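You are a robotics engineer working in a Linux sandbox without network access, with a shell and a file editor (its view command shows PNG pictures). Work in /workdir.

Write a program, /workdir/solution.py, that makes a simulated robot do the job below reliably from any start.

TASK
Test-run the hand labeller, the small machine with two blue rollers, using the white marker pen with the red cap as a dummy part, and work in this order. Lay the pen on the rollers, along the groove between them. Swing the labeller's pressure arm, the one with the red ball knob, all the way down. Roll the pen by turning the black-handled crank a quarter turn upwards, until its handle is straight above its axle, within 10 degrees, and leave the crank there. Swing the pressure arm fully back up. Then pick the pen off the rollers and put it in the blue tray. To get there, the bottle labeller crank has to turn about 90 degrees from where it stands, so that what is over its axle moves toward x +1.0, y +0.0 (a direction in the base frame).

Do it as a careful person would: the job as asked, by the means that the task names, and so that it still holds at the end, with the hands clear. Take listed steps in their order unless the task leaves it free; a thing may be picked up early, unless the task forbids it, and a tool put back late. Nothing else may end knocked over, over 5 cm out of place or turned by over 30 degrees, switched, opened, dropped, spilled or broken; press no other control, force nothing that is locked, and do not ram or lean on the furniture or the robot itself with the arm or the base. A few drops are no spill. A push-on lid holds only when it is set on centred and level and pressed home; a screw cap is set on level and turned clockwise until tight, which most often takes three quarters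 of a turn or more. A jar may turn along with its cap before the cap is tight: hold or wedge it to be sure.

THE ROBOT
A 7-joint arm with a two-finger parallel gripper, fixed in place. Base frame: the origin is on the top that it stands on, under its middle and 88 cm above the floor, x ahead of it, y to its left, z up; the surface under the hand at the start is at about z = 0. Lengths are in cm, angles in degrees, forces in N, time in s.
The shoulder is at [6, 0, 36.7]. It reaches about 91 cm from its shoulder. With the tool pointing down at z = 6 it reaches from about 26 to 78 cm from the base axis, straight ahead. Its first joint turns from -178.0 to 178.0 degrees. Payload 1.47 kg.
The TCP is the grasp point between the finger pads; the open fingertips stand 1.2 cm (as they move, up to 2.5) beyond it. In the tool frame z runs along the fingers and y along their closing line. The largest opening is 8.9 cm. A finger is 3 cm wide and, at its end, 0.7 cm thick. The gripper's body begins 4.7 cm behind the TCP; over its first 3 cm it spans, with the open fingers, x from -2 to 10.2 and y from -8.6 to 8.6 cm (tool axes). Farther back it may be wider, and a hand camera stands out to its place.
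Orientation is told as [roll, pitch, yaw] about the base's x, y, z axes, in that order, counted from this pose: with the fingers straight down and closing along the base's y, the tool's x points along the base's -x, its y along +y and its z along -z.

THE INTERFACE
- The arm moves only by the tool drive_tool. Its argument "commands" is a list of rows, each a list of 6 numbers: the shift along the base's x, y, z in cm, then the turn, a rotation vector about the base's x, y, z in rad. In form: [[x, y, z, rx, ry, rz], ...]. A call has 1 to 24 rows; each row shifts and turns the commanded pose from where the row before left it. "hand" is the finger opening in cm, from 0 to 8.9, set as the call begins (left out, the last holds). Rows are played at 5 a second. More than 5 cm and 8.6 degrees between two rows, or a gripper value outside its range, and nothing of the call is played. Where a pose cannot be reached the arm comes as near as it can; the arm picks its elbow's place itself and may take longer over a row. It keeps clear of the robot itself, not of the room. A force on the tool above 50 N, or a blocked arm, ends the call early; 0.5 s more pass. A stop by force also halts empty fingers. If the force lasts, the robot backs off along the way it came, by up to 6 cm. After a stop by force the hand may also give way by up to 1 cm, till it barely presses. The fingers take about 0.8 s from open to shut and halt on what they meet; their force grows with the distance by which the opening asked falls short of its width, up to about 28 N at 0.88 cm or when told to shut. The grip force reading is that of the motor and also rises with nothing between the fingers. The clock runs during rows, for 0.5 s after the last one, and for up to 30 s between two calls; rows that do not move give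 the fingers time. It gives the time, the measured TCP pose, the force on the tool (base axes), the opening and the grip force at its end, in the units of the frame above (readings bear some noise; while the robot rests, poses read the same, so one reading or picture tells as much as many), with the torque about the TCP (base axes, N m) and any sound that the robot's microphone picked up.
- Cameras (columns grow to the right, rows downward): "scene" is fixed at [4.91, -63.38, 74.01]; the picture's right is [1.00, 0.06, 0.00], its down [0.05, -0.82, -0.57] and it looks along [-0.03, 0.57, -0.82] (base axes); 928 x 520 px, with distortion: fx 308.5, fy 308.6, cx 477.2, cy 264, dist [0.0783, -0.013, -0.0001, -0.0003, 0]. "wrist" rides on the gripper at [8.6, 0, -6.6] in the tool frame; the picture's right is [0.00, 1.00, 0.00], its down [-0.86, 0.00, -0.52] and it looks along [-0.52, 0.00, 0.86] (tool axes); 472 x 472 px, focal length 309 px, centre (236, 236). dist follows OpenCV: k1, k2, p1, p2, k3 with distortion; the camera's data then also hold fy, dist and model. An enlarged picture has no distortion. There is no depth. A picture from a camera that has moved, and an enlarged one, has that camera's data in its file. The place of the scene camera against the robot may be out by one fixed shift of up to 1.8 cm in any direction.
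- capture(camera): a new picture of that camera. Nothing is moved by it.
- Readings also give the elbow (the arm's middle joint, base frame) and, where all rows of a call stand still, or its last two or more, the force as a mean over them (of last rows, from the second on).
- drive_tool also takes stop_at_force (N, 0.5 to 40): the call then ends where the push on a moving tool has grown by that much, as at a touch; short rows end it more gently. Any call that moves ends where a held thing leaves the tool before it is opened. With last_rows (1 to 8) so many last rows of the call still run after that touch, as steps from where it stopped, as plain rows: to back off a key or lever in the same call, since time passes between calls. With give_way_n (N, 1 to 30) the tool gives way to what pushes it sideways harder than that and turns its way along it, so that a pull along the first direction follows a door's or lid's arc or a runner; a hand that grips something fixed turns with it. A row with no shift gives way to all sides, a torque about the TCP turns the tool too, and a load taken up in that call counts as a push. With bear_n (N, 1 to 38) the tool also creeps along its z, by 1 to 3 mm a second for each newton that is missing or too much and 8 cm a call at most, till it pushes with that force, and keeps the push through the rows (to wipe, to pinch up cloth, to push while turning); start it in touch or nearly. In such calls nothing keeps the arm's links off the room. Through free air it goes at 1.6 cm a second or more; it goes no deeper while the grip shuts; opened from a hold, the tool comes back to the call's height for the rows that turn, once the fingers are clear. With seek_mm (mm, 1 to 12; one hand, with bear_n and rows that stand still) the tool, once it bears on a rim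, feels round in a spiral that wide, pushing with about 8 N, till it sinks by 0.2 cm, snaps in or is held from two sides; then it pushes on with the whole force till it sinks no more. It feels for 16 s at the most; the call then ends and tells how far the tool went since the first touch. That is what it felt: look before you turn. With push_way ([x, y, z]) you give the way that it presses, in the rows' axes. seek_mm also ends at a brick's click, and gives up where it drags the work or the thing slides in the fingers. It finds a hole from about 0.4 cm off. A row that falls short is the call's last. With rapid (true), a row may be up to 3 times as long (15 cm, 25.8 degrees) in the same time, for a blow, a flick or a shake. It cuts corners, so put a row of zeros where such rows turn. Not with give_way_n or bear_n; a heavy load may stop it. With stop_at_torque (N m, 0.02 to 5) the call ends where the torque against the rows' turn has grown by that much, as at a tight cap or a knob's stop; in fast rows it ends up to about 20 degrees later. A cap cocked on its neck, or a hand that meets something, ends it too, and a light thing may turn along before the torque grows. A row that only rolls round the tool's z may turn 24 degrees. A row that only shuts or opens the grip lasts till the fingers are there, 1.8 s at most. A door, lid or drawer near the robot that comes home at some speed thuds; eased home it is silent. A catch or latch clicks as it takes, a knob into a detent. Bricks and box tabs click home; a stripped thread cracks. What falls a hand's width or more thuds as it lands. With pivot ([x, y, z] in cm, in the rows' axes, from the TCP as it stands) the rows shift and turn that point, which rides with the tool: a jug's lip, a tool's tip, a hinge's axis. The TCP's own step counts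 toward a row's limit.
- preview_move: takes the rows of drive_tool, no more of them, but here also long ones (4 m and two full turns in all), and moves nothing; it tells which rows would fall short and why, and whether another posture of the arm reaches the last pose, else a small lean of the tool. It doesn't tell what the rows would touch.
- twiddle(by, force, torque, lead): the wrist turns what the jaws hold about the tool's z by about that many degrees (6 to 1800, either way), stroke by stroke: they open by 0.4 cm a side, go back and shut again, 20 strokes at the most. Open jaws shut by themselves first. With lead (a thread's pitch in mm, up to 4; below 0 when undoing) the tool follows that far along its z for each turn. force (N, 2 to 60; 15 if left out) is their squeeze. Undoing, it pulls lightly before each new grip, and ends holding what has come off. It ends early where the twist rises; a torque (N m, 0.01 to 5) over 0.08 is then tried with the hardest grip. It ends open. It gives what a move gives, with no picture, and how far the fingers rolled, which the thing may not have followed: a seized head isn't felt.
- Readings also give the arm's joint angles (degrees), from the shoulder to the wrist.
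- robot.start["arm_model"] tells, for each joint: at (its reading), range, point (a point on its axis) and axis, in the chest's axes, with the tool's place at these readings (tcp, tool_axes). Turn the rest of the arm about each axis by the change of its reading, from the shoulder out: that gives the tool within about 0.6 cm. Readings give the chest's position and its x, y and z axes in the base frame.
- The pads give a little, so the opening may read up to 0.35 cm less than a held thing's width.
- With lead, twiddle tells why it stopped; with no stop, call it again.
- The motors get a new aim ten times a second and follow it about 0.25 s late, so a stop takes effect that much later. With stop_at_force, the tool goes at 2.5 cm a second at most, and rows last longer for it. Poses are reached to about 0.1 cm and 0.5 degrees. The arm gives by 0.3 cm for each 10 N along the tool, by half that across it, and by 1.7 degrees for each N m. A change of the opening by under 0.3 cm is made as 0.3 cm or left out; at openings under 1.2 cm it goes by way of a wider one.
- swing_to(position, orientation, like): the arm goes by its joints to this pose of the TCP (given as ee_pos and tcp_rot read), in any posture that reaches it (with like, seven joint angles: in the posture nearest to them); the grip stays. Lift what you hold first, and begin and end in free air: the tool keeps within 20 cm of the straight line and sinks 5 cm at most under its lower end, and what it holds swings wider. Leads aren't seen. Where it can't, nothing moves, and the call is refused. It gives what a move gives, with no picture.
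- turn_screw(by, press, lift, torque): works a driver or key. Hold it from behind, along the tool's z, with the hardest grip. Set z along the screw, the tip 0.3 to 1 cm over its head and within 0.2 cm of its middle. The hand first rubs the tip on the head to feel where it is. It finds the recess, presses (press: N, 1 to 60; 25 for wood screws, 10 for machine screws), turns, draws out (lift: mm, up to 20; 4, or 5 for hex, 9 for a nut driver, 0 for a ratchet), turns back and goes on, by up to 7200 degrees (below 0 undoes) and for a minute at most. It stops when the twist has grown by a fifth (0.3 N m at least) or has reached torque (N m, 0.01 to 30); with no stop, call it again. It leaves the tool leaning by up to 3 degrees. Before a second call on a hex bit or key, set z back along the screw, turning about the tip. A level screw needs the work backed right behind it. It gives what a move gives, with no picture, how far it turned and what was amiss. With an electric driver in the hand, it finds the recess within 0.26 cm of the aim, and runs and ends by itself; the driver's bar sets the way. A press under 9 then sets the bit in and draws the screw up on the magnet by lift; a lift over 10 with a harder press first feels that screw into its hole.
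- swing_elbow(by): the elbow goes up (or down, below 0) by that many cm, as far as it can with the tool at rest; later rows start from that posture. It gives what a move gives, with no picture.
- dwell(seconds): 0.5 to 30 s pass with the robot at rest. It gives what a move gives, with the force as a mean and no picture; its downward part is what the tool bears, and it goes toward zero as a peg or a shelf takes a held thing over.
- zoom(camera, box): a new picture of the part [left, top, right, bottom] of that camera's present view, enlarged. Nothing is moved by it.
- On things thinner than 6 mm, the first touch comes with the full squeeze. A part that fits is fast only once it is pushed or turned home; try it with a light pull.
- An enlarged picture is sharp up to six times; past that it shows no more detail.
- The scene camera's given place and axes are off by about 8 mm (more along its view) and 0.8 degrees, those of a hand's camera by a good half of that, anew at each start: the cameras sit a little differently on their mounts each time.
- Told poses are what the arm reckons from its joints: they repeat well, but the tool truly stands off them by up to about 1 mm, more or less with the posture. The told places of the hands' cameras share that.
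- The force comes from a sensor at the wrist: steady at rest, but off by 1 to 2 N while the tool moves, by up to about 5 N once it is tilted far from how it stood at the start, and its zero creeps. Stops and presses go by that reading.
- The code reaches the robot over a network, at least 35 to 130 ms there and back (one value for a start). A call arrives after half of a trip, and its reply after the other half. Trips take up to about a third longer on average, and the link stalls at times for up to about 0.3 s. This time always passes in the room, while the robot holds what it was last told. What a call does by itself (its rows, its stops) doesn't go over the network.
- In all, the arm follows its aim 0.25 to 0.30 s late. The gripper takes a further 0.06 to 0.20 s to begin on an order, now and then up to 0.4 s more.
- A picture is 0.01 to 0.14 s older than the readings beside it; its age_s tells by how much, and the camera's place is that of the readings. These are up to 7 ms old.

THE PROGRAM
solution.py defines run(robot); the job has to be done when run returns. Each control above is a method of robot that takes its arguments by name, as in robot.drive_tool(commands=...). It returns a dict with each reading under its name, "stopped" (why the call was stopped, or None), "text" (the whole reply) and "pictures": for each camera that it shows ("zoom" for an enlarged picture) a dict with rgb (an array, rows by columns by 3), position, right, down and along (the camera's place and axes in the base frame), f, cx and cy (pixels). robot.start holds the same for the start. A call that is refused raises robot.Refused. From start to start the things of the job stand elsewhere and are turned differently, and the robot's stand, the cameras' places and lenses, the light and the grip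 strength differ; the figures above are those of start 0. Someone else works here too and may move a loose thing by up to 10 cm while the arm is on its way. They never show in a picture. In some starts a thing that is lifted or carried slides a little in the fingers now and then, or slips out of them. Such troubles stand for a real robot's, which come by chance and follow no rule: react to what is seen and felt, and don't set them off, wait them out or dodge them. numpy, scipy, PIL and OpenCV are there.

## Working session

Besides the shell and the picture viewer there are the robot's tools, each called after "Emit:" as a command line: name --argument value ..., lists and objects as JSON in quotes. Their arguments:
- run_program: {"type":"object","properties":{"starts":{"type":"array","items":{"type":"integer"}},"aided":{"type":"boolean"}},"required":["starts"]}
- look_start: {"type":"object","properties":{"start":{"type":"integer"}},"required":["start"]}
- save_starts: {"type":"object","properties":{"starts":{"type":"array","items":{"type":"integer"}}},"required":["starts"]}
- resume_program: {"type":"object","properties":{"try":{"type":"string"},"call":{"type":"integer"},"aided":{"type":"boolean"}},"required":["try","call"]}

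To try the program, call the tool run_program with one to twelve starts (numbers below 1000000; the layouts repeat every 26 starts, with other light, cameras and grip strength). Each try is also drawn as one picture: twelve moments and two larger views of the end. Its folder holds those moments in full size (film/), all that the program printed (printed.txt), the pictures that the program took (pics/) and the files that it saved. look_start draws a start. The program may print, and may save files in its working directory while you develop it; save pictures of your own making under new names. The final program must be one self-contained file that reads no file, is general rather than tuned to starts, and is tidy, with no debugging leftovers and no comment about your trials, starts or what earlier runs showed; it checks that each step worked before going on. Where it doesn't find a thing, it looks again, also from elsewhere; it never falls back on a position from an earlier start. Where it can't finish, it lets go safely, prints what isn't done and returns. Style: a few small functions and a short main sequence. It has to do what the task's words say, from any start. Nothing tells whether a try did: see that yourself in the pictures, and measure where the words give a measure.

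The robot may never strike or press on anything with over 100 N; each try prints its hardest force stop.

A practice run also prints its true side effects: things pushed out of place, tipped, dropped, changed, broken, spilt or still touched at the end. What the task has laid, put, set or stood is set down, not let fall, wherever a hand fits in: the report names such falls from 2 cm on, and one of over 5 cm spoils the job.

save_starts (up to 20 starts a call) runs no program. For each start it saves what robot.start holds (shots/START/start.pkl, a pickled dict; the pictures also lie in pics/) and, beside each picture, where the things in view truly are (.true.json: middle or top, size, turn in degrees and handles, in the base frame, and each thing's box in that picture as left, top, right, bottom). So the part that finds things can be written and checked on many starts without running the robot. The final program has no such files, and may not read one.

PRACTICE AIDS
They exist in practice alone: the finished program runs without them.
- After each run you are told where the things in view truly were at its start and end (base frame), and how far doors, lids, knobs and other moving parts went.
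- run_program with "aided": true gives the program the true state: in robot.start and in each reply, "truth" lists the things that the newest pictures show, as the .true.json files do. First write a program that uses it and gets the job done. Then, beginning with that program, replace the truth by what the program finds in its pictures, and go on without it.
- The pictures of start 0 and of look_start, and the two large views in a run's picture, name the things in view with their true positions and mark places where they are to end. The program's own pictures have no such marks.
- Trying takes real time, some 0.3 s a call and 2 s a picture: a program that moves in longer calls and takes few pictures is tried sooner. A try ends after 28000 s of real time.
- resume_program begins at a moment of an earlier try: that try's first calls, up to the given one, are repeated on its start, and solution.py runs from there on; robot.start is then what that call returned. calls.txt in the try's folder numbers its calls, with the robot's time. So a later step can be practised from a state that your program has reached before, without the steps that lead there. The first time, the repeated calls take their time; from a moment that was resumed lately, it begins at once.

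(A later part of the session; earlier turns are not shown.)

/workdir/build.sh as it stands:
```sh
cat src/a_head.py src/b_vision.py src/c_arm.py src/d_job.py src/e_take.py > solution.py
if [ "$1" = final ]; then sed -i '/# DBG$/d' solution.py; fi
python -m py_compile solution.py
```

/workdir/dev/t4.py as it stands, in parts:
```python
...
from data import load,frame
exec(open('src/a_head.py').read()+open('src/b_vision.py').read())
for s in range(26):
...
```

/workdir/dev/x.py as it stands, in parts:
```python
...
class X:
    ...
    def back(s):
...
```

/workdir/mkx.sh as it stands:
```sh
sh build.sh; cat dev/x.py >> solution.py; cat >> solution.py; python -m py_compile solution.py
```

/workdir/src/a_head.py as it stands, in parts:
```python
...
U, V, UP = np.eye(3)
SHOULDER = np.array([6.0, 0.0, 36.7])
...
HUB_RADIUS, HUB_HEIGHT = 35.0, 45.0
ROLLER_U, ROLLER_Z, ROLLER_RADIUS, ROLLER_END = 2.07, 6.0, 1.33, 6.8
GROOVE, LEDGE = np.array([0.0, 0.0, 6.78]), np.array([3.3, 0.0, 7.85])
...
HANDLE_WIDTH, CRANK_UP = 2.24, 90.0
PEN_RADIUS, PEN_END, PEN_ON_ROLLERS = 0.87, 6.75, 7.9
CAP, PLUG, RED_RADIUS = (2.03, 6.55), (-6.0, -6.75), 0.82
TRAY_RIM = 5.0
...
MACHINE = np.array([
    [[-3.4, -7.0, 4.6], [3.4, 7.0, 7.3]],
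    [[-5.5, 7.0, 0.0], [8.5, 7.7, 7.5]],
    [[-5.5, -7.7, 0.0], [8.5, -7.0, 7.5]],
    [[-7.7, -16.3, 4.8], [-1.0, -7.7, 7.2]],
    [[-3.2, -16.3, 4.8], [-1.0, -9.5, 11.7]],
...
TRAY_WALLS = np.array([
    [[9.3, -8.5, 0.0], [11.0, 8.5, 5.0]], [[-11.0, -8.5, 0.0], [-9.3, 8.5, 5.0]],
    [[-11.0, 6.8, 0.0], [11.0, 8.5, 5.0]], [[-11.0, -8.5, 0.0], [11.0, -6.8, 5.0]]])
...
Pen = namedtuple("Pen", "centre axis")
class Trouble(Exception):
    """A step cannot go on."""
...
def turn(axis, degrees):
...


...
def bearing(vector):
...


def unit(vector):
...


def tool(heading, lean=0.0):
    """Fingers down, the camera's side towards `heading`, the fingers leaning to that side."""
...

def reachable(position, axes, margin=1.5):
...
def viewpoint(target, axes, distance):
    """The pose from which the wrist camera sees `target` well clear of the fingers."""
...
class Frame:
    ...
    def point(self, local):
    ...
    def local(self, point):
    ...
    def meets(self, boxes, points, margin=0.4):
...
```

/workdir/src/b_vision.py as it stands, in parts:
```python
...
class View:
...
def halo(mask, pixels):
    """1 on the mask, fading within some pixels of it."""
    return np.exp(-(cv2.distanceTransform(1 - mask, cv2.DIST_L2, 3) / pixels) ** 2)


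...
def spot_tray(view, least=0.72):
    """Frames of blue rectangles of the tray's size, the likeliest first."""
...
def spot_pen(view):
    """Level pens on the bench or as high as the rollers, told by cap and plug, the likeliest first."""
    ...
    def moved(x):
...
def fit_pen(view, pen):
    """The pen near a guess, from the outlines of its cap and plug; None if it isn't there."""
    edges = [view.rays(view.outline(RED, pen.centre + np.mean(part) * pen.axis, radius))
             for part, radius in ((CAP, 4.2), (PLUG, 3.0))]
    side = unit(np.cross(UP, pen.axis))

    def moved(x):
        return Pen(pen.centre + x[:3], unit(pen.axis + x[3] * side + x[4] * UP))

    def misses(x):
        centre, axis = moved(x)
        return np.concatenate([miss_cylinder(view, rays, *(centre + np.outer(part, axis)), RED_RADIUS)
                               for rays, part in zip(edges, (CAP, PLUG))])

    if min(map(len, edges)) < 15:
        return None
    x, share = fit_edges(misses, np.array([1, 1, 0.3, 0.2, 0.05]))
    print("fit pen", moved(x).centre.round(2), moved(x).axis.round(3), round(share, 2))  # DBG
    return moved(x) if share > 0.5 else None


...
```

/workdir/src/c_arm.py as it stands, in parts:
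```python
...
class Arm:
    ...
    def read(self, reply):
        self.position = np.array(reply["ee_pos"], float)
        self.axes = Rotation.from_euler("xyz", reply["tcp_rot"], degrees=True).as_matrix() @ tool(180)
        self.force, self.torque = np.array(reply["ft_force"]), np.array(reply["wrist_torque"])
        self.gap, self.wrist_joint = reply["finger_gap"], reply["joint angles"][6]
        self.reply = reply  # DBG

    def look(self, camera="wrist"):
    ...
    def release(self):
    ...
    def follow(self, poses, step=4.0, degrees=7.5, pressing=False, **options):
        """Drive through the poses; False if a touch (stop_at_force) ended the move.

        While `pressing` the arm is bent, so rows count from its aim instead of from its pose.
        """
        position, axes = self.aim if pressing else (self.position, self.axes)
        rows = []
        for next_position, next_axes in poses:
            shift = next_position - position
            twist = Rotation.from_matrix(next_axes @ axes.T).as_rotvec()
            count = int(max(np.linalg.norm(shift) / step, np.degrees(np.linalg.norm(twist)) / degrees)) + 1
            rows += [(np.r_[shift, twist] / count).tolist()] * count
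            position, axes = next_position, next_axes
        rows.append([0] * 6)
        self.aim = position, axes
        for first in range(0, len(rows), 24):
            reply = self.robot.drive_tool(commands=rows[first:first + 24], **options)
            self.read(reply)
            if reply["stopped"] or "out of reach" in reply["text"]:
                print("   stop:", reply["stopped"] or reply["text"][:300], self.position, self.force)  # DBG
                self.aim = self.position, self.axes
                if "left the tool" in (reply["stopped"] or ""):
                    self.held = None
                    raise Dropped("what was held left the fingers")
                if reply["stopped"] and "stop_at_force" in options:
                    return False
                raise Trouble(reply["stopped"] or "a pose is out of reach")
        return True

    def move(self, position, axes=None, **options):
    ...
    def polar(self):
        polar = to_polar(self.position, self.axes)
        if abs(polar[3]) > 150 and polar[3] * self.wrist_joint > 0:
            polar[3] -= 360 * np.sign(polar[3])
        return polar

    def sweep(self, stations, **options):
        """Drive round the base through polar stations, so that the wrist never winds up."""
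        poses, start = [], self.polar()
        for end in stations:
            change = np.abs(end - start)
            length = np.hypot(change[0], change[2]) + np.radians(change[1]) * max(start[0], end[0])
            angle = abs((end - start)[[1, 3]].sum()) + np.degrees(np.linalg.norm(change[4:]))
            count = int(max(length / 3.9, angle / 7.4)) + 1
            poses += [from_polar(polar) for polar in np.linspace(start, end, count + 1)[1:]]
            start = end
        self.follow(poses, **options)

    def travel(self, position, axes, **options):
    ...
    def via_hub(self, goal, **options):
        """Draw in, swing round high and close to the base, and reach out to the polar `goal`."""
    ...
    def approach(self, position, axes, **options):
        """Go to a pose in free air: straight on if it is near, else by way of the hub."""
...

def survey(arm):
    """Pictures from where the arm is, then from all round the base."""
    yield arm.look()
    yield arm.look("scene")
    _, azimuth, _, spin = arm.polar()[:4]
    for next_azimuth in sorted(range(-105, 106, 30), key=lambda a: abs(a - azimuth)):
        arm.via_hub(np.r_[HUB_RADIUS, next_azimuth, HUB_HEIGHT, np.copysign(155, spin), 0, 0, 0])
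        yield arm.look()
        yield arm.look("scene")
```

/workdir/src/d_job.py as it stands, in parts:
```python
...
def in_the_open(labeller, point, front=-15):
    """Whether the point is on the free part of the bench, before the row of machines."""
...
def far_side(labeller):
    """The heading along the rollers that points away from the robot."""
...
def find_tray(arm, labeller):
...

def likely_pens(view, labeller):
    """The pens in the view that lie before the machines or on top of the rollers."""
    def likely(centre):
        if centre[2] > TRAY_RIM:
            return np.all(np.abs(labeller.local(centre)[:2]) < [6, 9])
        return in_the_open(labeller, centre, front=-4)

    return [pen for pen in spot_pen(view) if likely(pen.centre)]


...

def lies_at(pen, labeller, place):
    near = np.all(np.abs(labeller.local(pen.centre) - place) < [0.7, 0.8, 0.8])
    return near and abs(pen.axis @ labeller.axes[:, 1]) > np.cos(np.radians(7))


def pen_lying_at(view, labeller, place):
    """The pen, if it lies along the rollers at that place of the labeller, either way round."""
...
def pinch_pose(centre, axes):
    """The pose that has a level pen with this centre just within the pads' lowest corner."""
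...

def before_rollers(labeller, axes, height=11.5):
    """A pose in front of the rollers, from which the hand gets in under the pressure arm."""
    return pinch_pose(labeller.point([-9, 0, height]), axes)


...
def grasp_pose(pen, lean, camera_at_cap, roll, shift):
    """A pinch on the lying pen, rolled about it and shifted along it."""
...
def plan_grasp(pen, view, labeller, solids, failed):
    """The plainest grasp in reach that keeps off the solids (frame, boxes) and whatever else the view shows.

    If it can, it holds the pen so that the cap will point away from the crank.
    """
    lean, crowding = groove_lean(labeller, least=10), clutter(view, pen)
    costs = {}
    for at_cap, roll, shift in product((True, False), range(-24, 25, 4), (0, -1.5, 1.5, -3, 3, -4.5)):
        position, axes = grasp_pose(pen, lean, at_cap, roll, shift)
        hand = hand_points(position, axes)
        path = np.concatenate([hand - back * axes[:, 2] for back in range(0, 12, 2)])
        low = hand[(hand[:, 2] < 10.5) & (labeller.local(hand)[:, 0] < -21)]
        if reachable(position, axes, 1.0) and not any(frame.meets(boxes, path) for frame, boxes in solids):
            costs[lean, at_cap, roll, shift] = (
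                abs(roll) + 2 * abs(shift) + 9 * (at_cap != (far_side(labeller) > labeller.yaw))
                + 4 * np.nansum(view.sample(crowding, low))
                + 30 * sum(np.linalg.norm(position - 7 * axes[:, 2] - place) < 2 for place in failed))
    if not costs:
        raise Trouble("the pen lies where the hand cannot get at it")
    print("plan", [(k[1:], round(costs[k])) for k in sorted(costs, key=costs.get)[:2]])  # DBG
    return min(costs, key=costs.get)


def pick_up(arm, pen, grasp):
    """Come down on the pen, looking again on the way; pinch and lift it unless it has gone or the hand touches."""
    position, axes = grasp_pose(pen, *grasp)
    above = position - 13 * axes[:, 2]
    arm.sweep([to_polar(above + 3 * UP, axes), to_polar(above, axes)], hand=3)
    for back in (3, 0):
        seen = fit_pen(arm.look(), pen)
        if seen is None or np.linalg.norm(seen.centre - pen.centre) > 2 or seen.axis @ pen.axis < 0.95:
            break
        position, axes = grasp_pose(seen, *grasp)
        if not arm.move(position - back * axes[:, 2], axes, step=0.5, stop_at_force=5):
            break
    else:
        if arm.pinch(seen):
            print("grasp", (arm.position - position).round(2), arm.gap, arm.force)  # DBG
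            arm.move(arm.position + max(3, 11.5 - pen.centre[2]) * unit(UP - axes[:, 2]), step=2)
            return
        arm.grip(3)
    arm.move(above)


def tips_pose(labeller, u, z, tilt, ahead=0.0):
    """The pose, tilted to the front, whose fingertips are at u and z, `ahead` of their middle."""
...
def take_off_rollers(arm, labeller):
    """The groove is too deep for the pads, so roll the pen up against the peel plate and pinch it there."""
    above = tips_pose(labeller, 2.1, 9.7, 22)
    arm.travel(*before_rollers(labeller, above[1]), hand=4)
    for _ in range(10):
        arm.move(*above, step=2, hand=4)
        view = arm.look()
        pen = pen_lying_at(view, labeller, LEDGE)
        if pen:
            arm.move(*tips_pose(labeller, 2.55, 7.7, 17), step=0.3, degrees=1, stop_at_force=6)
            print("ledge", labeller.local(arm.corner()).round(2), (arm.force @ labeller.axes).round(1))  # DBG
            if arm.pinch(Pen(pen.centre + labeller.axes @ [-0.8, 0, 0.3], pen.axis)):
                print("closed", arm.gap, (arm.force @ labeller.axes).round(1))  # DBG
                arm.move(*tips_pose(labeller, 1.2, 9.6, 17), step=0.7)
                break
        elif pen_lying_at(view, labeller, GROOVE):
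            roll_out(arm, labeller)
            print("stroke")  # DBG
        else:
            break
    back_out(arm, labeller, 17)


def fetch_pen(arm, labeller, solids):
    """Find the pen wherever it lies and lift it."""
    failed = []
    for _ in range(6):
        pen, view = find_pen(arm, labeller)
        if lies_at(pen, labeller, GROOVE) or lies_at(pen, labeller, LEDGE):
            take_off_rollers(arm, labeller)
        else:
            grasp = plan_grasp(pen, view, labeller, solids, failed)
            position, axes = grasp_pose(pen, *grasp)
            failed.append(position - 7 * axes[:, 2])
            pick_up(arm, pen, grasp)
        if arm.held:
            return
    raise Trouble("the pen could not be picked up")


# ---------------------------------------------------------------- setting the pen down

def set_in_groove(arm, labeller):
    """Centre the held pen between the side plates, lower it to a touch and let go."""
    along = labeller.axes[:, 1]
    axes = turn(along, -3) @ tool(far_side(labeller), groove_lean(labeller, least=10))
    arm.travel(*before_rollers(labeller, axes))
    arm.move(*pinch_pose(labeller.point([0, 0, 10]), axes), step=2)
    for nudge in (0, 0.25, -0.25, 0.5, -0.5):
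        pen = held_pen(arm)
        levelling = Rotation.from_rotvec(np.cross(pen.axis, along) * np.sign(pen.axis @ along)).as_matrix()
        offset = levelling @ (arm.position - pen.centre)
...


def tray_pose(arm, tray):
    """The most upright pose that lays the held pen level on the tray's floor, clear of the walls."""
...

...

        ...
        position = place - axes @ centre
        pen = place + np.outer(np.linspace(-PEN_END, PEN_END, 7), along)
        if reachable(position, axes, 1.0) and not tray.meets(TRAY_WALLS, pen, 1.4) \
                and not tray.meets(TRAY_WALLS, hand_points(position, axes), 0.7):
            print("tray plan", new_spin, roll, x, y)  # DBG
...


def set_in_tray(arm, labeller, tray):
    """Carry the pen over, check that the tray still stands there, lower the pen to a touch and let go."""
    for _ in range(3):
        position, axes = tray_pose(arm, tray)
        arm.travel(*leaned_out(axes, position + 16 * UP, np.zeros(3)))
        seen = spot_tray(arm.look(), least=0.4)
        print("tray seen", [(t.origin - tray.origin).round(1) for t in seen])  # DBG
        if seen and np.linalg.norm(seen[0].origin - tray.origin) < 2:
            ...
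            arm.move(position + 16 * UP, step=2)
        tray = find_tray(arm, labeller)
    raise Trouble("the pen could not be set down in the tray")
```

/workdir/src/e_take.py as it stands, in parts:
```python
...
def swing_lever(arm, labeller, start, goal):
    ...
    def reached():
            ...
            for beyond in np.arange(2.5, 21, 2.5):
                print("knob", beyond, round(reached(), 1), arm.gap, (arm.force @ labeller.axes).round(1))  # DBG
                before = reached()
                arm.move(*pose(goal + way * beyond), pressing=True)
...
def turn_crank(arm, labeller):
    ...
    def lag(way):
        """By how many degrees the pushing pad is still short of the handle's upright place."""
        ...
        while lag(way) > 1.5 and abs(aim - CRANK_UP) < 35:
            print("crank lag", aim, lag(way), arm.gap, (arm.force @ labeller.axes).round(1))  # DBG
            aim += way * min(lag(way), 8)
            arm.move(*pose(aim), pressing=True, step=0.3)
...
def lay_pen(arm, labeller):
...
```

```bash
cd /workdir && python - <<'E'
def sub(f,*pairs):
    s=open(f).read()
    for a,b in pairs:
        assert s.count(a)==1,(f,a,s.count(a))
        s=s.replace(a,b)
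    open(f,'w').write(s)
sub('src/c_arm.py',
 ('self.gap, self.wrist_joint = reply["finger_gap"], reply["joint angles"][6]','self.gap, self.joints = reply["finger_gap"], reply["joint angles"]'),
 ('polar[3] * self.wrist_joint > 0','polar[3] * self.joints[6] > 0'),
 ('''"""Drive round the base through polar stations, so that the wrist never winds up."""
''','''"""Drive round the base through polar stations, elbow up, so that no joint winds up."""
        if abs(self.joints[2]) > 55:
            print("elbow", self.joints, self.reply["elbow"])  # DBG
            with suppress(self.robot.Refused):
                self.read(self.robot.swing_elbow(by=15))
            print("   ->", self.joints, self.reply["elbow"])  # DBG
'''),
 ('''def survey(arm):
    """Pictures from where the arm is, then from all round the base."""
    yield arm.look()
    yield arm.look("scene")
    _, azimuth, _, spin = arm.polar()[:4]
    for next_azimuth in sorted(range(-105, 106, 30), key=lambda a: abs(a - azimuth)):
        arm.via_hub(np.r_[HUB_RADIUS, next_azimuth, HUB_HEIGHT, np.copysign(155, spin), 0, 0, 0])
''','''def survey(arm, poses=()):
    """Pictures from where the arm is, from the poses given, then from all round the base."""
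    yield arm.look()
    yield arm.look("scene")
    for pose in poses:
        arm.approach(*pose)
        yield arm.look()
    _, azimuth, _, spin = arm.polar()[:4]
    for next_azimuth in sorted(range(-105, 106, 30), key=lambda a: abs(a - azimuth)):
        with suppress(Trouble):
            arm.via_hub(np.r_[HUB_RADIUS, next_azimuth, HUB_HEIGHT, np.copysign(155, spin), 0, 0, 0])
'''))
sub('src/b_vision.py',('''    return np.exp(-(cv2.distanceTransform(1 - mask, cv2.DIST_L2, 3) / pixels) ** 2)''','''    return np.exp(-np.minimum(cv2.distanceTransform(1 - mask, cv2.DIST_L2, 3) / pixels, 5) ** 2)'''))
sub('src/a_head.py',('PEN_RADIUS, PEN_END, PEN_ON_ROLLERS = 0.87, 6.75, 7.9','PEN_RADIUS, PEN_END, PEN_ON_PLATE, PEN_ON_ROLLERS = 0.87, 6.75, 1.67, 7.9'))
s=open('src/d_job.py').read()
a=s.index('def likely_pens'); b=s.index('def lies_at')
s=s[:a]+'''def by_the_rollers(labeller, point):
    return np.all(np.abs(labeller.local(point)[:2]) < [7, 9])


def likely_pens(view, labeller):
    """The pens in the view that lie before the machines, or on or under the rollers."""
    return [pen for pen in spot_pen(view) if by_the_rollers(labeller, pen.centre)
            or pen.centre[2] < TRAY_RIM and in_the_open(labeller, pen.centre, front=-4)]


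def find_pen(arm, labeller):
    """Spot the pen, then measure it from close by; the pen and that view."""
    from_above = turn(labeller.axes[:, 1], -12) @ tool(far_side(labeller), 15)
    from_front = viewpoint(labeller.point([-4, 0, PEN_ON_PLATE]), tool(labeller.yaw + 180, -35), 30)
    for view in survey(arm, [viewpoint(labeller.point([-14, 0, 0]), from_above, 42), from_front]):
        for guess in likely_pens(view, labeller)[:1]:
            hidden = by_the_rollers(labeller, guess.centre) and guess.centre[2] < ROLLER_Z
            arm.approach(*(from_front if hidden else viewpoint(guess.centre, from_above, 32)), hand=3)
            close = arm.look()
            for pen in likely_pens(close, labeller):
                pen = fit_pen(close, pen)
                if pen:
                    return pen, close
    raise Trouble("the pen was not found")


'''+s[b:]
s=s.replace('''    if not costs:
        raise Trouble("the pen lies where the hand cannot get at it")
''','').replace("return min(costs, key=costs.get)","return min(costs, key=costs.get, default=None)")
a=s.index('def fetch_pen'); b=s.index('# ---------------------------------------------------------------- setting the pen down')
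s=s[:a]+'''def rake_out(arm, labeller, centre):
    """Reach under the front roller with the lower finger, and roll the pen to the front with its back."""
    axes = turn(labeller.axes[:, 1], -62) @ tool(labeller.yaw + 90)
    upward, inward = axes[:, 1], axes[:, 2]
    u = labeller.local(centre)[0]
    rise, depth = np.clip(-0.47 * (u + 0.6), 0, 0.6), np.clip(-0.9 * (u + 0.85), -0.7, 1)
    over_pen = labeller.point([min(u, -0.6), 0, PEN_ON_PLATE]) + (6.1 + rise) * upward + depth * inward
    arm.travel(over_pen - 9 * inward, axes, hand=8.9)
    arm.move(over_pen, step=0.5, stop_at_force=4)
    print("rake", round(u, 2), ((arm.position - over_pen) @ axes).round(2))  # DBG
    arm.move(arm.position - 1.3 * upward, step=0.2, stop_at_force=4)
    print("rake", ((arm.position - over_pen) @ axes).round(2), arm.force @ axes)  # DBG
    start = arm.position - 0.25 * upward
    end = start - 7 * unit(inward + labeller.axes[:, 0])
    arm.follow([(start, axes), (end, axes), (end - 4 * inward + 7 * UP, axes)], step=1.2)


def fetch_pen(arm, labeller, solids):
    """Find the pen wherever it lies and lift it."""
    failed = []
    for _ in range(10):
        pen, view = find_pen(arm, labeller)
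        if lies_at(pen, labeller, GROOVE) or lies_at(pen, labeller, LEDGE):
            take_off_rollers(arm, labeller)
        elif grasp := plan_grasp(pen, view, labeller, solids, failed):
            position, axes = grasp_pose(pen, *grasp)
            failed.append(position - 7 * axes[:, 2])
            pick_up(arm, pen, grasp)
        elif by_the_rollers(labeller, pen.centre) and pen.centre[2] < ROLLER_Z:
            sight = pen.centre - view.position
            rake_out(arm, labeller, pen.centre + sight * (PEN_ON_PLATE - pen.centre[2]) / sight[2])
        else:
            raise Trouble("the pen lies where the hand cannot get at it")
        if arm.held:
            return
    raise Trouble("the pen could not be picked up")


'''+s[b:]
s=s.replace("arm.move(*pinch_pose(labeller.point([0, 0, 10]), axes), step=2)","arm.move(*pinch_pose(labeller.point([0, 0, 10]), axes), step=1)")
open('src/d_job.py','w').write(s)
E
sh mkx.sh <<'E'
def run(robot):
    x = X(robot, 19); arm, L = x.arm, x.L
    global rake_out
    inner = rake_out
    def rake_out(a, l, c):
        inner(a, l, c)
    lay_pen(arm, L)
E
```

```text
(no output)
```

Emit:
resume_program --try "058_start19" --call 23

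```text
start 19: the program crashed; ended at 58 s after 9 calls; force stops 0; side effects: none; picture: runs/059_start19/film.png
truly, at the start (base frame, cm): marker pen middle [55.8, -4.1, 0.9], turned 111.0 degrees; bottle labeller rollers top [68.6, 12.0, 6.7], turned -45.0 degrees; bottle labeller pressure arm middle [73.7, 17.1, 20.6], turned to -0.0 degrees (shut 0.0, open 85.0); bottle labeller crank middle [69.1, 7.3, 6.0], turned to 90.0 degrees (shut 0.0, open 360.0); catch tray middle [45.5, -48.4, 2.5], turned -104.0 degrees; pill bottle middle [41.7, -13.4, 4.9], turned 5.0 degrees; bottle cap middle [41.0, -1.4, 9.3], turned -16.0 degrees; bottle cap middle [29.0, -0.7, 9.3], turned -160.0 degrees
truly, at the end (base frame, cm): marker pen middle [67.4, 11.5, 1.7], turned 149.0 degrees; bottle labeller rollers top [68.6, 12.0, 6.7], turned -45.0 degrees; bottle labeller pressure arm middle [73.7, 17.1, 20.6], turned to -0.0 degrees (shut 0.0, open 85.0); bottle labeller crank middle [69.1, 7.3, 6.0], turned to 90.0 degrees (shut 0.0, open 360.0); catch tray middle [45.5, -48.4, 2.5], turned -104.0 degrees; bottle labeller idle roller middle [70.1, 13.5, 6.0], turned to 0.0 degrees (shut 0.0, open 360.0); label roll middle [78.8, 22.3, 5.0], turned -171.0 degrees; bottle cap middle [41.0, -1.4, 9.3], turned -16.0 degrees; pill bottle middle [41.0, -1.4, 4.9], turned -16.0 degrees; desiccant canister middle [40.3, 10.8, 1.0], turned -117.0 degrees; vial crimper lever middle [49.6, 25.0, 30.0], turned to -0.0 degrees (shut 0.0, open 70.0); vial crimper ram middle [46.3, 30.8, 16.6], slid to -0.0 (shut 0.0, open 4.5); desiccant canister middle [37.0, 13.7, 1.0], turned -62.0 degrees; pill bottle middle [41.7, -13.4, 4.9], turned 5.0 degrees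; syrup filler stroke dial middle [97.2, 2.6, 9.0], turned to 90.0 degrees (shut 0.0, open 180.0); bottle cap middle [29.0, -0.7, 9.3], turned -160.0 degrees
truly, parts that move: bottle labeller pressure arm turns from 0 (shut) to 85 (open) degrees: -0 at the start, -0 to -0 on the way, -0 at the end; bottle labeller crank turns from 0 (shut) to 360 (open) degrees: 90 at the start, 90 to 90 on the way, 90 at the end; bottle labeller idle roller turns from 0 (shut) to 360 (open) degrees: 0 at the start, 0 to 0 on the way, 0 at the end; vial crimper lever turns from 0 (shut) to 70 (open) degrees: -0 at the start, -0 to -0 on the way, -0 at the end; vial crimper ram slides from 0 (shut) to 45 (open) mm: -0 at the start, -0 to -0 on the way, -0 at the end; syrup filler stroke dial turns from 0 (shut) to 180 (open) degrees: 90 at the start, 90 to 90 on the way, 90 at the end
pen scores []
pen scores [(1.45, 0.87), (1.16, 7.900000000000002)]
elbow [-133.6, -25.0, 138.0, 109.4, 14.7, 43.7, 44.1] [19.51, 9.12, 61.6]
   -> [-145.1, -21.6, 151.1, 109.6, 5.9, 42.8, 50.0] [19.81, 6.5, 62.21]
pen scores [(1.45, 0.8700000000000002)]
fit pen [66.78 10.92  2.07] [-0.884  0.467  0.039] 0.99
plan []
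elbow [-147.7, -18.2, 138.5, 133.5, 82.0, 38.6, 59.2] [18.72, 3.91, 63.27]
   -> [-173.8, -14.1, 166.2, 134.0, 76.2, 31.1, 61.1] [18.12, 0.11, 63.9]
   stop: time: 58.2
ee_pos: [64.25, 7.82, 11.87]
tcp_rot: [60.5, 6.4, -48.5]
ft_force: [0.6, -0.3, 1.4]
wrist_torque: [-0.11, 0.18, 0.08]
finger_gap: 8.83
finger_force: 0.1
joint angles: [-109.3, -111.9, 101.8, 127.6, 175.3, 103.8, -175.3]
elbow: [19.7, 23.59, 24.79]
out of reach, approached as far as the ar [64.25  7.82 11.87] [ 0.6 -0.3  1.4]
Traceback (most recent call last):
  File "solution.py", line 1085, in run
    lay_pen(arm, L)
    ~~~~~~~^^^^^^^^
  File "solution.py", line 956, in lay_pen
    fetch_pen(arm, labeller, [(labeller, MACHINE)])
    ~~~~~~~~~^^^^^^^^^^^^^^^^^^^^^^^^^^^^^^^^^^^^^^
  File "solution.py", line 784, in fetch_pen
    rake_out(arm, labeller, pen.centre + sight * (PEN_ON_PLATE - pen.centre[2]) / sight[2])
    ~~~~~~~~^^^^^^^^^^^^^^^^^^^^^^^^^^^^^^^^^^^^^^^^^^^^^^^^^^^^^^^^^^^^^^^^^^^^^^^^^^^^^^^
  File "solution.py", line 1084, in rake_out
    inner(a, l, c)
    ~~~~~^^^^^^^^^
  File "solution.py", line 761, in rake_out
    arm.travel(over_pen - 9 * inward, axes, hand=8.9)
    ~~~~~~~~~~^^^^^^^^^^^^^^^^^^^^^^^^^^^^^^^^^^^^^^^
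  File "solution.py", line 493, in travel
    self.sweep([to_polar(position, axes)], **options)
    ~~~~~~~~~~^^^^^^^^^^^^^^^^^^^^^^^^^^^^^^^^^^^^^^^
  File "solution.py", line 490, in sweep
    self.follow(poses, **options)
    ~~~~~~~~~~~^^^^^^^^^^^^^^^^^^
  File "solution.py", line 463, in follow
    raise Trouble(reply["stopped"] or "a pose is out of reach")
<run_path>.Trouble: a pose is out of reach
```

```bash
cd /workdir && python - <<'E'
def sub(f,*pairs):
    s=open(f).read()
    for a,b in pairs:
        assert s.count(a)==1,(f,a,s.count(a))
        s=s.replace(a,b)
    open(f,'w').write(s)
sub('src/d_job.py',('''    axes = turn(labeller.axes[:, 1], -62) @ tool(labeller.yaw + 90)
    upward, inward = axes[:, 1], axes[:, 2]
''','''    axes = turn(labeller.axes[:, 1], -62) @ tool(far_side(labeller))
    upward, inward = axes[:, 1] * np.sign(axes[2, 1]), axes[:, 2]
'''),('''+ (6.1 + rise) * upward + depth * inward
''','''+ (6.1 + rise) * upward + axes @ [-3.8, 0, depth]
'''),('''    arm.move(over_pen, step=0.5, stop_at_force=4)
''','''    print(arm.joints)  # DBG
    arm.move(over_pen, step=0.5, stop_at_force=4)
'''))
E
cat >> dev/x.py <<'E'
def unflip(arm, L):
    arm.via_hub(np.r_[48, bearing(L.origin - SHOULDER) - 15, 45, 0, 0, 0, 0])
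    az = bearing(arm.position - SHOULDER)
    r = arm.robot.swing_to(position=arm.reply['ee_pos'], orientation=arm.reply['tcp_rot'], like=[az, 0, 0, 100, 0, 90, 0])
    arm.read(r); print('unflipped', arm.joints)
E
sh mkx.sh <<'E'
def run(robot):
    x = X(robot, 19); arm, L = x.arm, x.L
    unflip(arm, L)
    try: lay_pen(arm, L)
    except Trouble as t: print('T', t)
E
```

```text
(no output)
```

Emit:
resume_program --try "058_start19" --call 23

```text
start 19: the program ran to its end; ended at 207 s after 89 calls; force stops 0; side effects: none; picture: runs/060_start19/film.png
truly, at the start (base frame, cm): marker pen middle [55.8, -4.1, 0.9], turned 111.0 degrees; bottle labeller rollers top [68.6, 12.0, 6.7], turned -45.0 degrees; bottle labeller pressure arm middle [73.7, 17.1, 20.6], turned to -0.0 degrees (shut 0.0, open 85.0); bottle labeller crank middle [69.1, 7.3, 6.0], turned to 90.0 degrees (shut 0.0, open 360.0); catch tray middle [45.5, -48.4, 2.5], turned -104.0 degrees; pill bottle middle [41.7, -13.4, 4.9], turned 5.0 degrees; bottle cap middle [41.0, -1.4, 9.3], turned -16.0 degrees; bottle cap middle [29.0, -0.7, 9.3], turned -160.0 degrees
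truly, at the end (base frame, cm): marker pen middle [68.6, 12.0, 6.7], turned 135.0 degrees; bottle labeller rollers top [68.6, 12.0, 6.7], turned -45.0 degrees; bottle labeller pressure arm middle [73.7, 17.1, 20.6], turned to -0.0 degrees (shut 0.0, open 85.0); bottle labeller crank middle [69.1, 7.3, 6.0], turned to 89.9 degrees (shut 0.0, open 360.0); catch tray middle [45.5, -48.4, 2.5], turned -104.0 degrees; bottle labeller idle roller middle [70.1, 13.5, 6.0], turned to -1.6 degrees (shut 0.0, open 360.0); vial crimper lever middle [49.6, 25.0, 30.0], turned to -0.0 degrees (shut 0.0, open 70.0); bottle cap middle [41.0, -1.4, 9.3], turned -16.0 degrees; label roll middle [78.8, 22.3, 5.0], turned -171.0 degrees; desiccant canister middle [43.5, 7.5, 1.0], turned 61.0 degrees; vial crimper ram middle [46.3, 30.8, 16.6], slid to -0.0 (shut 0.0, open 4.5); pill bottle middle [41.0, -1.4, 4.9], turned -16.0 degrees; desiccant canister middle [40.3, 10.8, 1.0], turned -117.0 degrees; pill bottle middle [41.7, -13.4, 4.9], turned 5.0 degrees; desiccant canister middle [37.0, 13.7, 1.0], turned -62.0 degrees; bottle cap middle [29.0, -0.7, 9.3], turned -160.0 degrees
truly, parts that move: bottle labeller pressure arm turns from 0 (shut) to 85 (open) degrees: -0 at the start, -0 to -0 on the way, -0 at the end; bottle labeller crank turns from 0 (shut) to 360 (open) degrees: 90 at the start, 89.9 to 90 on the way, 89.9 at the end; bottle labeller idle roller turns from 0 (shut) to 360 (open) degrees: 0 at the start, -1.6 to 0 on the way, -1.6 at the end; vial crimper lever turns from 0 (shut) to 70 (open) degrees: -0 at the start, -0 to -0 on the way, -0 at the end; vial crimper ram slides from 0 (shut) to 45 (open) mm: -0 at the start, -0 to -0 on the way, -0 at the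 end; syrup filler stroke dial turns from 0 (shut) to 180 (open) degrees: 90 at the start, 90 to 90 on the way, 90 at the end
75.7, 30.7, 61.7] [18.01, -0.0, 63.9]
[-146.5, -40.0, 144.8, 126.4, 129.3, 63.9, -57.9]
rake -1.58 [-0.12  0.04  0.02]
   stop: stopped in row 6: the force on the tool changed by as much as was asked; the commanded pose now lies on the row's line, as far along as the tool got [67.15 16.28  6.88] [ 1.  -0.3  2.6]
rake [-0.15  0.31  0.01] [ 0.91793983 -2.52916932 -0.78146593]
pen scores [(1.41, 0.8699999999999997)]
elbow [-139.2, -29.8, 134.8, 133.4, 122.5, 62.6, -54.0] [21.9, 8.8, 60.31]
   -> [-168.3, -22.7, 165.1, 131.9, 118.2, 51.1, -60.7] [21.9, 1.9, 61.8]
pen scores [(1.47, 0.8699999999999997)]
fit pen [64.78  9.47  1.65] [-0.96   0.279  0.019] 0.69
plan [((False, 24, 3), 60)]
elbow [-145.1, -18.5, 135.9, 133.7, 82.7, 39.3, 58.9] [18.69, 4.41, 63.28]
   -> [-164.7, -14.7, 156.7, 134.0, 78.2, 33.2, 60.2] [18.19, 1.21, 63.81]
fit pen [64.74  9.45  1.83] [-0.967  0.254  0.018] 0.69
fit pen [64.76  9.46  1.73] [-0.965  0.263  0.006] 0.7
grasp [-0.01 -0.01  0.01] 1.81 [0.5 0.  1. ]
elbow [-137.5, -32.6, 139.8, 120.0, 75.7, 38.0, -36.6] [22.4, 10.53, 59.2]
   -> [-163.8, -26.0, 169.0, 121.5, 61.3, 26.0, -30.3] [23.11, 3.88, 60.8]
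   stop: stopped in row 11: the held thing left the tool; the commanded pose is now the measured one [68.6  12.   12.01] [ 0.3  0.3 -0.2]
pen scores [(1.5, 0.87)]
elbow [-121.7, -32.2, 123.1, 108.1, 28.0, 47.4, 35.3] [19.19, 13.0, 60.0]
   -> [-133.7, -25.2, 137.8, 108.9, 14.8, 44.3, 43.9] [19.6, 9.1, 61.6]
pen scores [(1.5, 0.87)]
fit pen [58.15  3.38  0.93] [-0.62   0.784  0.019] 0.99
plan [((False, 0, 0), 0), ((False, 0, -1.5), 3)]
elbow [-123.4, 2.8, 124.9, 142.4, -14.8, 20.9, 60.8] [10.41, -1.1, 66.1]
   -> [-123.4, 2.8, 125.0, 142.3, -14.6, 21.0, 60.7] [10.51, -1.0, 66.1]
fit pen [58.22  3.39  0.88] [-0.615  0.788  0.028] 0.94
fit pen [58.22  3.39  0.9 ] [-0.617  0.787 -0.004] 0.93
grasp [0.01 0.02 0.09] 1.67 [ 0.2 -0.1 -0.3]
elbow [-134.7, -30.0, 141.5, 122.1, 18.7, 30.1, 47.4] [21.08, 10.7, 60.0]
   -> [-141.2, -27.7, 148.0, 122.5, 11.5, 29.1, 52.4] [21.4, 8.81, 60.6]
fit pen [68.51 12.14  9.89] [-0.705  0.709  0.001] 0.91
in hand [-0.42  0.01  2.08] [-0.985 -0.003 -0.173]
held [-0.01  0.06  9.89] [0.001 1.    0.001]
   stop: stopped in row 9: the force on the tool changed by as much as was asked; the commanded pose now lies on the row's line, as far along as the tool got [68.6  12.    9.84] [0.4 0.4 0.7]
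touch [ 0.06 -0.06  7.72] 7.14 [0.4 0.4 0.7] [ 0.01  0.03 -0.01]
fit pen [68.63 12.06  6.78] [-0.707  0.707  0.023] 0.93
```

```bash
cd /workdir && head -32 runs/060_start19/printed.txt | cut -c1-200; cat runs/060_start19/calls.txt | sed -n 60,100p | tr '\n' ';'
```

```text
elbow [-133.6, -25.0, 138.0, 109.4, 14.7, 43.7, 44.1] [19.51, 9.12, 61.6]
   -> [-145.4, -21.6, 151.3, 109.6, 5.8, 42.7, 50.1] [19.8, 6.5, 62.19]
unflipped [-143.8, -0.6, 139.6, 96.2, 0.3, 83.3, -0.3]
pen scores []
pen scores [(1.45, 0.87), (1.16, 7.900000000000002)]
elbow [-143.8, -0.6, 139.6, 96.2, 0.3, 83.3, -0.3] [11.51, -0.19, 66.02]
   -> [-143.7, -0.6, 139.5, 96.2, 0.3, 83.3, -0.3] [11.51, -0.19, 66.02]
pen scores [(1.49, 0.8700000000000002)]
fit pen [66.77 10.89  2.04] [-0.881  0.47   0.043] 0.97
plan []
elbow [-149.9, -17.1, 141.3, 133.7, 80.5, 37.0, 60.4] [18.5, 3.41, 63.5]
   -> [-149.9, -17.1, 141.3, 133.6, 80.4, 37.0, 60.4] [18.5, 3.51, 63.5]
[-143.1, -42.0, 141.2, 126.6, 129.8, 66.6, -56.2]
rake -1.49 [-0.05 -0.05 -0.02]
   stop: stopped in row 5: the force on the tool changed by as much as was asked; the commanded pose now lies on the row's line, as far along as the tool got [67.2  16.18  7.08] [0.7 0.2 3.9]
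rake [-0.04  0.15 -0.12] [ 0.3518861  -3.742699   -1.26821936]
pen scores [(1.5, 0.8699999999999997)]
elbow [-138.8, -30.1, 134.1, 133.2, 122.3, 63.1, -53.6] [21.9, 8.9, 60.2]
   -> [-171.4, -22.3, 168.2, 131.6, 117.4, 50.1, -60.7] [21.8, 1.28, 61.9]
pen scores [(1.48, 0.8699999999999997)]
fit pen [65.32  9.14  1.63] [-0.958  0.286  0.008] 0.72
plan [((False, 24, 3), 30)]
elbow [-145.6, -18.3, 136.5, 133.7, 82.0, 39.1, 59.3] [18.6, 4.29, 63.32]
   -> [-165.0, -14.6, 157.1, 134.0, 77.5, 33.2, 60.6] [18.21, 1.1, 63.81]
fit pen [65.27  9.08  1.85] [-0.96   0.279  0.03 ] 0.96
fit pen [65.29  9.13  1.78] [-0.957  0.29   0.011] 0.87
grasp [ 0.1   0.11 -0.02] 1.84 [ 0.7 -0.2  0.9]
   stop: stopped in row 4: the held thing left the tool; the commanded pose is now the measured one [61.15  7.82 11.08] [ 0.9 -0.4  1.3]
pen scores []
pen scores [(1.47, 0.8700000000000002), (1.24, 7.900000000000002)]
elbow [-126.3, -21.7, 126.3, 119.4, 57.4, 42.7, -18.3] [17.5, 8.49, 62.8]
   -> [-134.7, -18.3, 136.0, 120.0, 52.4, 39.3, -15.5] [17.59, 6.51, 63.3]
60 111.5 s capture;61 116.4 s drive_tool;62 116.5 s capture;63 118.0 s drive_tool;64 118.1 s capture;65 119.6 s swing_elbow;66 124.2 s drive_tool;67 124.3 s capture;68 126.2 s swing_elbow;69 130.2 s drive_tool;70 134.9 s drive_tool;71 136.6 s drive_tool;72 140.4 s drive_tool;73 140.5 s capture;74 142.3 s swing_elbow;75 146.3 s drive_tool;76 146.4 s capture;77 148.2 s swing_elbow;78 152.9 s drive_tool;79 153.0 s capture;80 157.9 s drive_tool;81 158.0 s capture;82 160.3 s drive_tool;83 161.8 s drive_tool;84 163.6 s drive_tool;85 165.0 s swing_elbow;86 167.4 s drive_tool;87 170.0 s drive_tool;88 171.5 s drive_tool;89 171.6 s capture;90 174.2 s drive_tool;91 174.3 s capture;92 175.9 s swing_elbow;93 177.6 s drive_tool;94 177.7 s capture;95 179.1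 s swing_elbow;96 180.8 s drive_tool;97 180.8 s capture;98 185.7 s drive_tool;99 185.8 s capture;100 188.1 s drive_tool;
```

View /workdir/runs/060_start19/film.png

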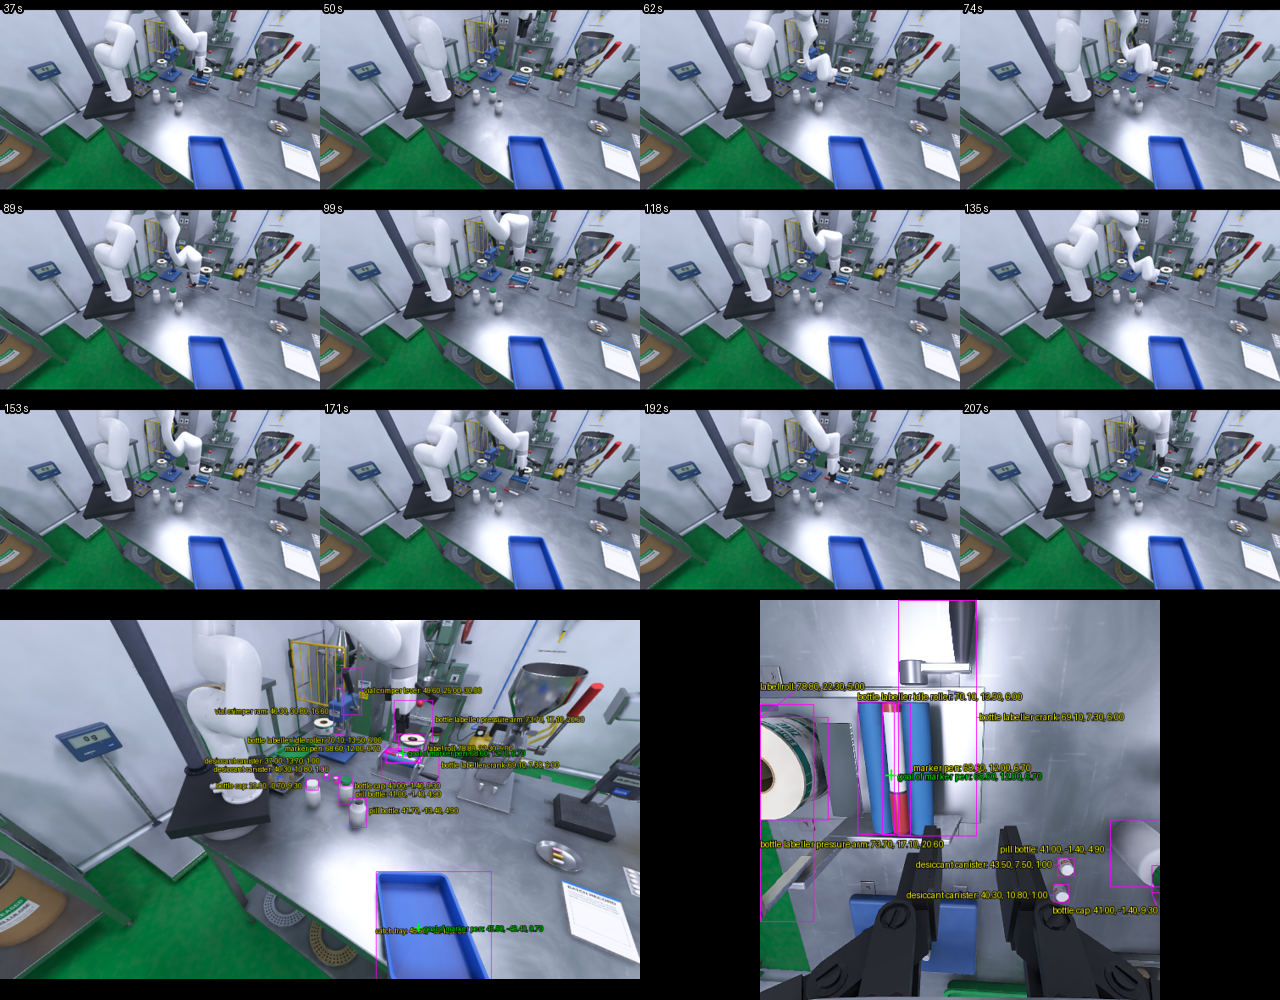

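```bash
cd /workdir && cat > dev/sub.py <<'E'
def sub(f,*pairs):
    s=open(f).read()
    for a,b in pairs:
        assert s.count(a)==1,(f,a,s.count(a))
        s=s.replace(a,b)
    open(f,'w').write(s)
E
python - <<'E'
from dev.sub import sub
sub('src/c_arm.py',('if abs(self.joints[2]) > 55:','if 55 < abs(self.joints[2]) < 100:'),
 ('''            print("elbow", self.joints, self.reply["elbow"])  # DBG
''','''            before = self.joints[:3]  # DBG
'''),('print("   ->", self.joints, self.reply["elbow"])  # DBG','print("elbow", before, self.joints[:3])  # DBG'))
sub('src/d_job.py',
('def pick_up(arm, pen, grasp):','def pick_up(arm, labeller, pen, grasp):'),
('            pick_up(arm, pen, grasp)','            pick_up(arm, labeller, pen, grasp)'),
('''            arm.move(arm.position + max(3, 11.5 - pen.centre[2]) * unit(UP - axes[:, 2]), step=2)
''','''            if meets_when_lifted(labeller, seen):
                arm.move(arm.position + labeller.axes @ [-7, 0, 0.7], step=1)
            arm.move(arm.position + max(3, 11.5 - pen.centre[2]) * unit(UP - axes[:, 2]), step=2)
'''.replace('meets_when_lifted(labeller, seen)','labeller.meets(MACHINE, pen_points(seen) + 4 * UP, 1.5)')),
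('''def before_rollers''','''def pen_points(pen):
    return pen.centre + np.outer(np.linspace(-PEN_END, PEN_END, 7), pen.axis)


def before_rollers'''),
('''        pen = place + np.outer(np.linspace(-PEN_END, PEN_END, 7), along)
        if reachable(position, axes, 1.0) and not tray.meets(TRAY_WALLS, pen, 1.4) \\
''','''        if reachable(position, axes, 1.0) and not tray.meets(TRAY_WALLS, pen_points(Pen(place, along)), 1.4) \\
'''),
('''    above = tips_pose(labeller, 2.1, 9.7, 22)
''','''    above, height = tips_pose(labeller, 2.1, 9.7, 22), 7.7
'''),
('tips_pose(labeller, 2.55, 7.7, 17)','tips_pose(labeller, 2.55, height, 17)'),
('''[-0.8, 0, 0.3], pen.axis)):
''','''[-0.8, 0, 0.3], pen.axis)) and (arm.gap > 1.58 or height < 7.5):
'''),
('''                break
        elif pen_lying_at(view, labeller, GROOVE):''','''                break
            print("shallow", arm.gap)  # DBG
            arm.release()
            height -= 0.12
        elif pen_lying_at(view, labeller, GROOVE):'''),
('''    for _ in range(3):
        position, axes = tray_pose(arm, tray)''','''    for _ in range(6):
        position, axes = tray_pose(arm, tray)'''),
('''        seen = spot_tray(arm.look(), least=0.4)
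''','''        seen = [t for t in spot_tray(arm.look(), least=0.4) if np.linalg.norm(t.origin - tray.origin) < 16]
'''),
('''        tray = find_tray(arm, labeller)
    raise''','''        tray = seen[0] if seen else find_tray(arm, labeller)
    raise'''))
sub('src/b_vision.py',('''    print("fit pen", moved(x).centre.round(2), moved(x).axis.round(3), round(share, 2))  # DBG
''','''    if share > 0.5: print("fit", moved(x).centre.round(1), round(share, 2))  # DBG
'''))
sub('src/e_take.py',('''                print("knob", beyond, round(reached(), 1), arm.gap, (arm.force @ labeller.axes).round(1))  # DBG
''',''),('''            print("crank lag", aim, lag(way), arm.gap, (arm.force @ labeller.axes).round(1))  # DBG
            aim''','''            aim'''),('print("crank lag", aim, lag(way),','print("crank lag", round(aim), round(lag(way), 1),'))
sub('src/c_arm.py',('print("   stop:", reply["stopped"] or reply["text"][:300], self.position, self.force)  # DBG','print("   stop:", (reply["stopped"] or "")[:45] or reply["text"][:300], self.position, self.force)  # DBG'))
E
cat > dev/quiet.py <<'E'
import builtins
_log = open("log.txt", "w")
def print(*a):
    builtins.print(*a, file=_log, flush=True)
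    if str(a[0]).startswith(("Stopped", "stroke", "shallow", "rake", "closed")) or "left the tool" in str(a) or "left the t" in str(a) or "reach" in str(a): builtins.print(*a)
E
cat > build.sh <<'E'
cat src/a_head.py src/b_vision.py src/c_arm.py src/d_job.py src/e_take.py > solution.py
if [ "$1" = final ]; then sed -i '/# DBG$/d' solution.py; fi
if [ "$1" = quiet ]; then cat dev/quiet.py >> solution.py; fi
python -m py_compile solution.py
E
sh build.sh quiet
```

```text
(no output)
```

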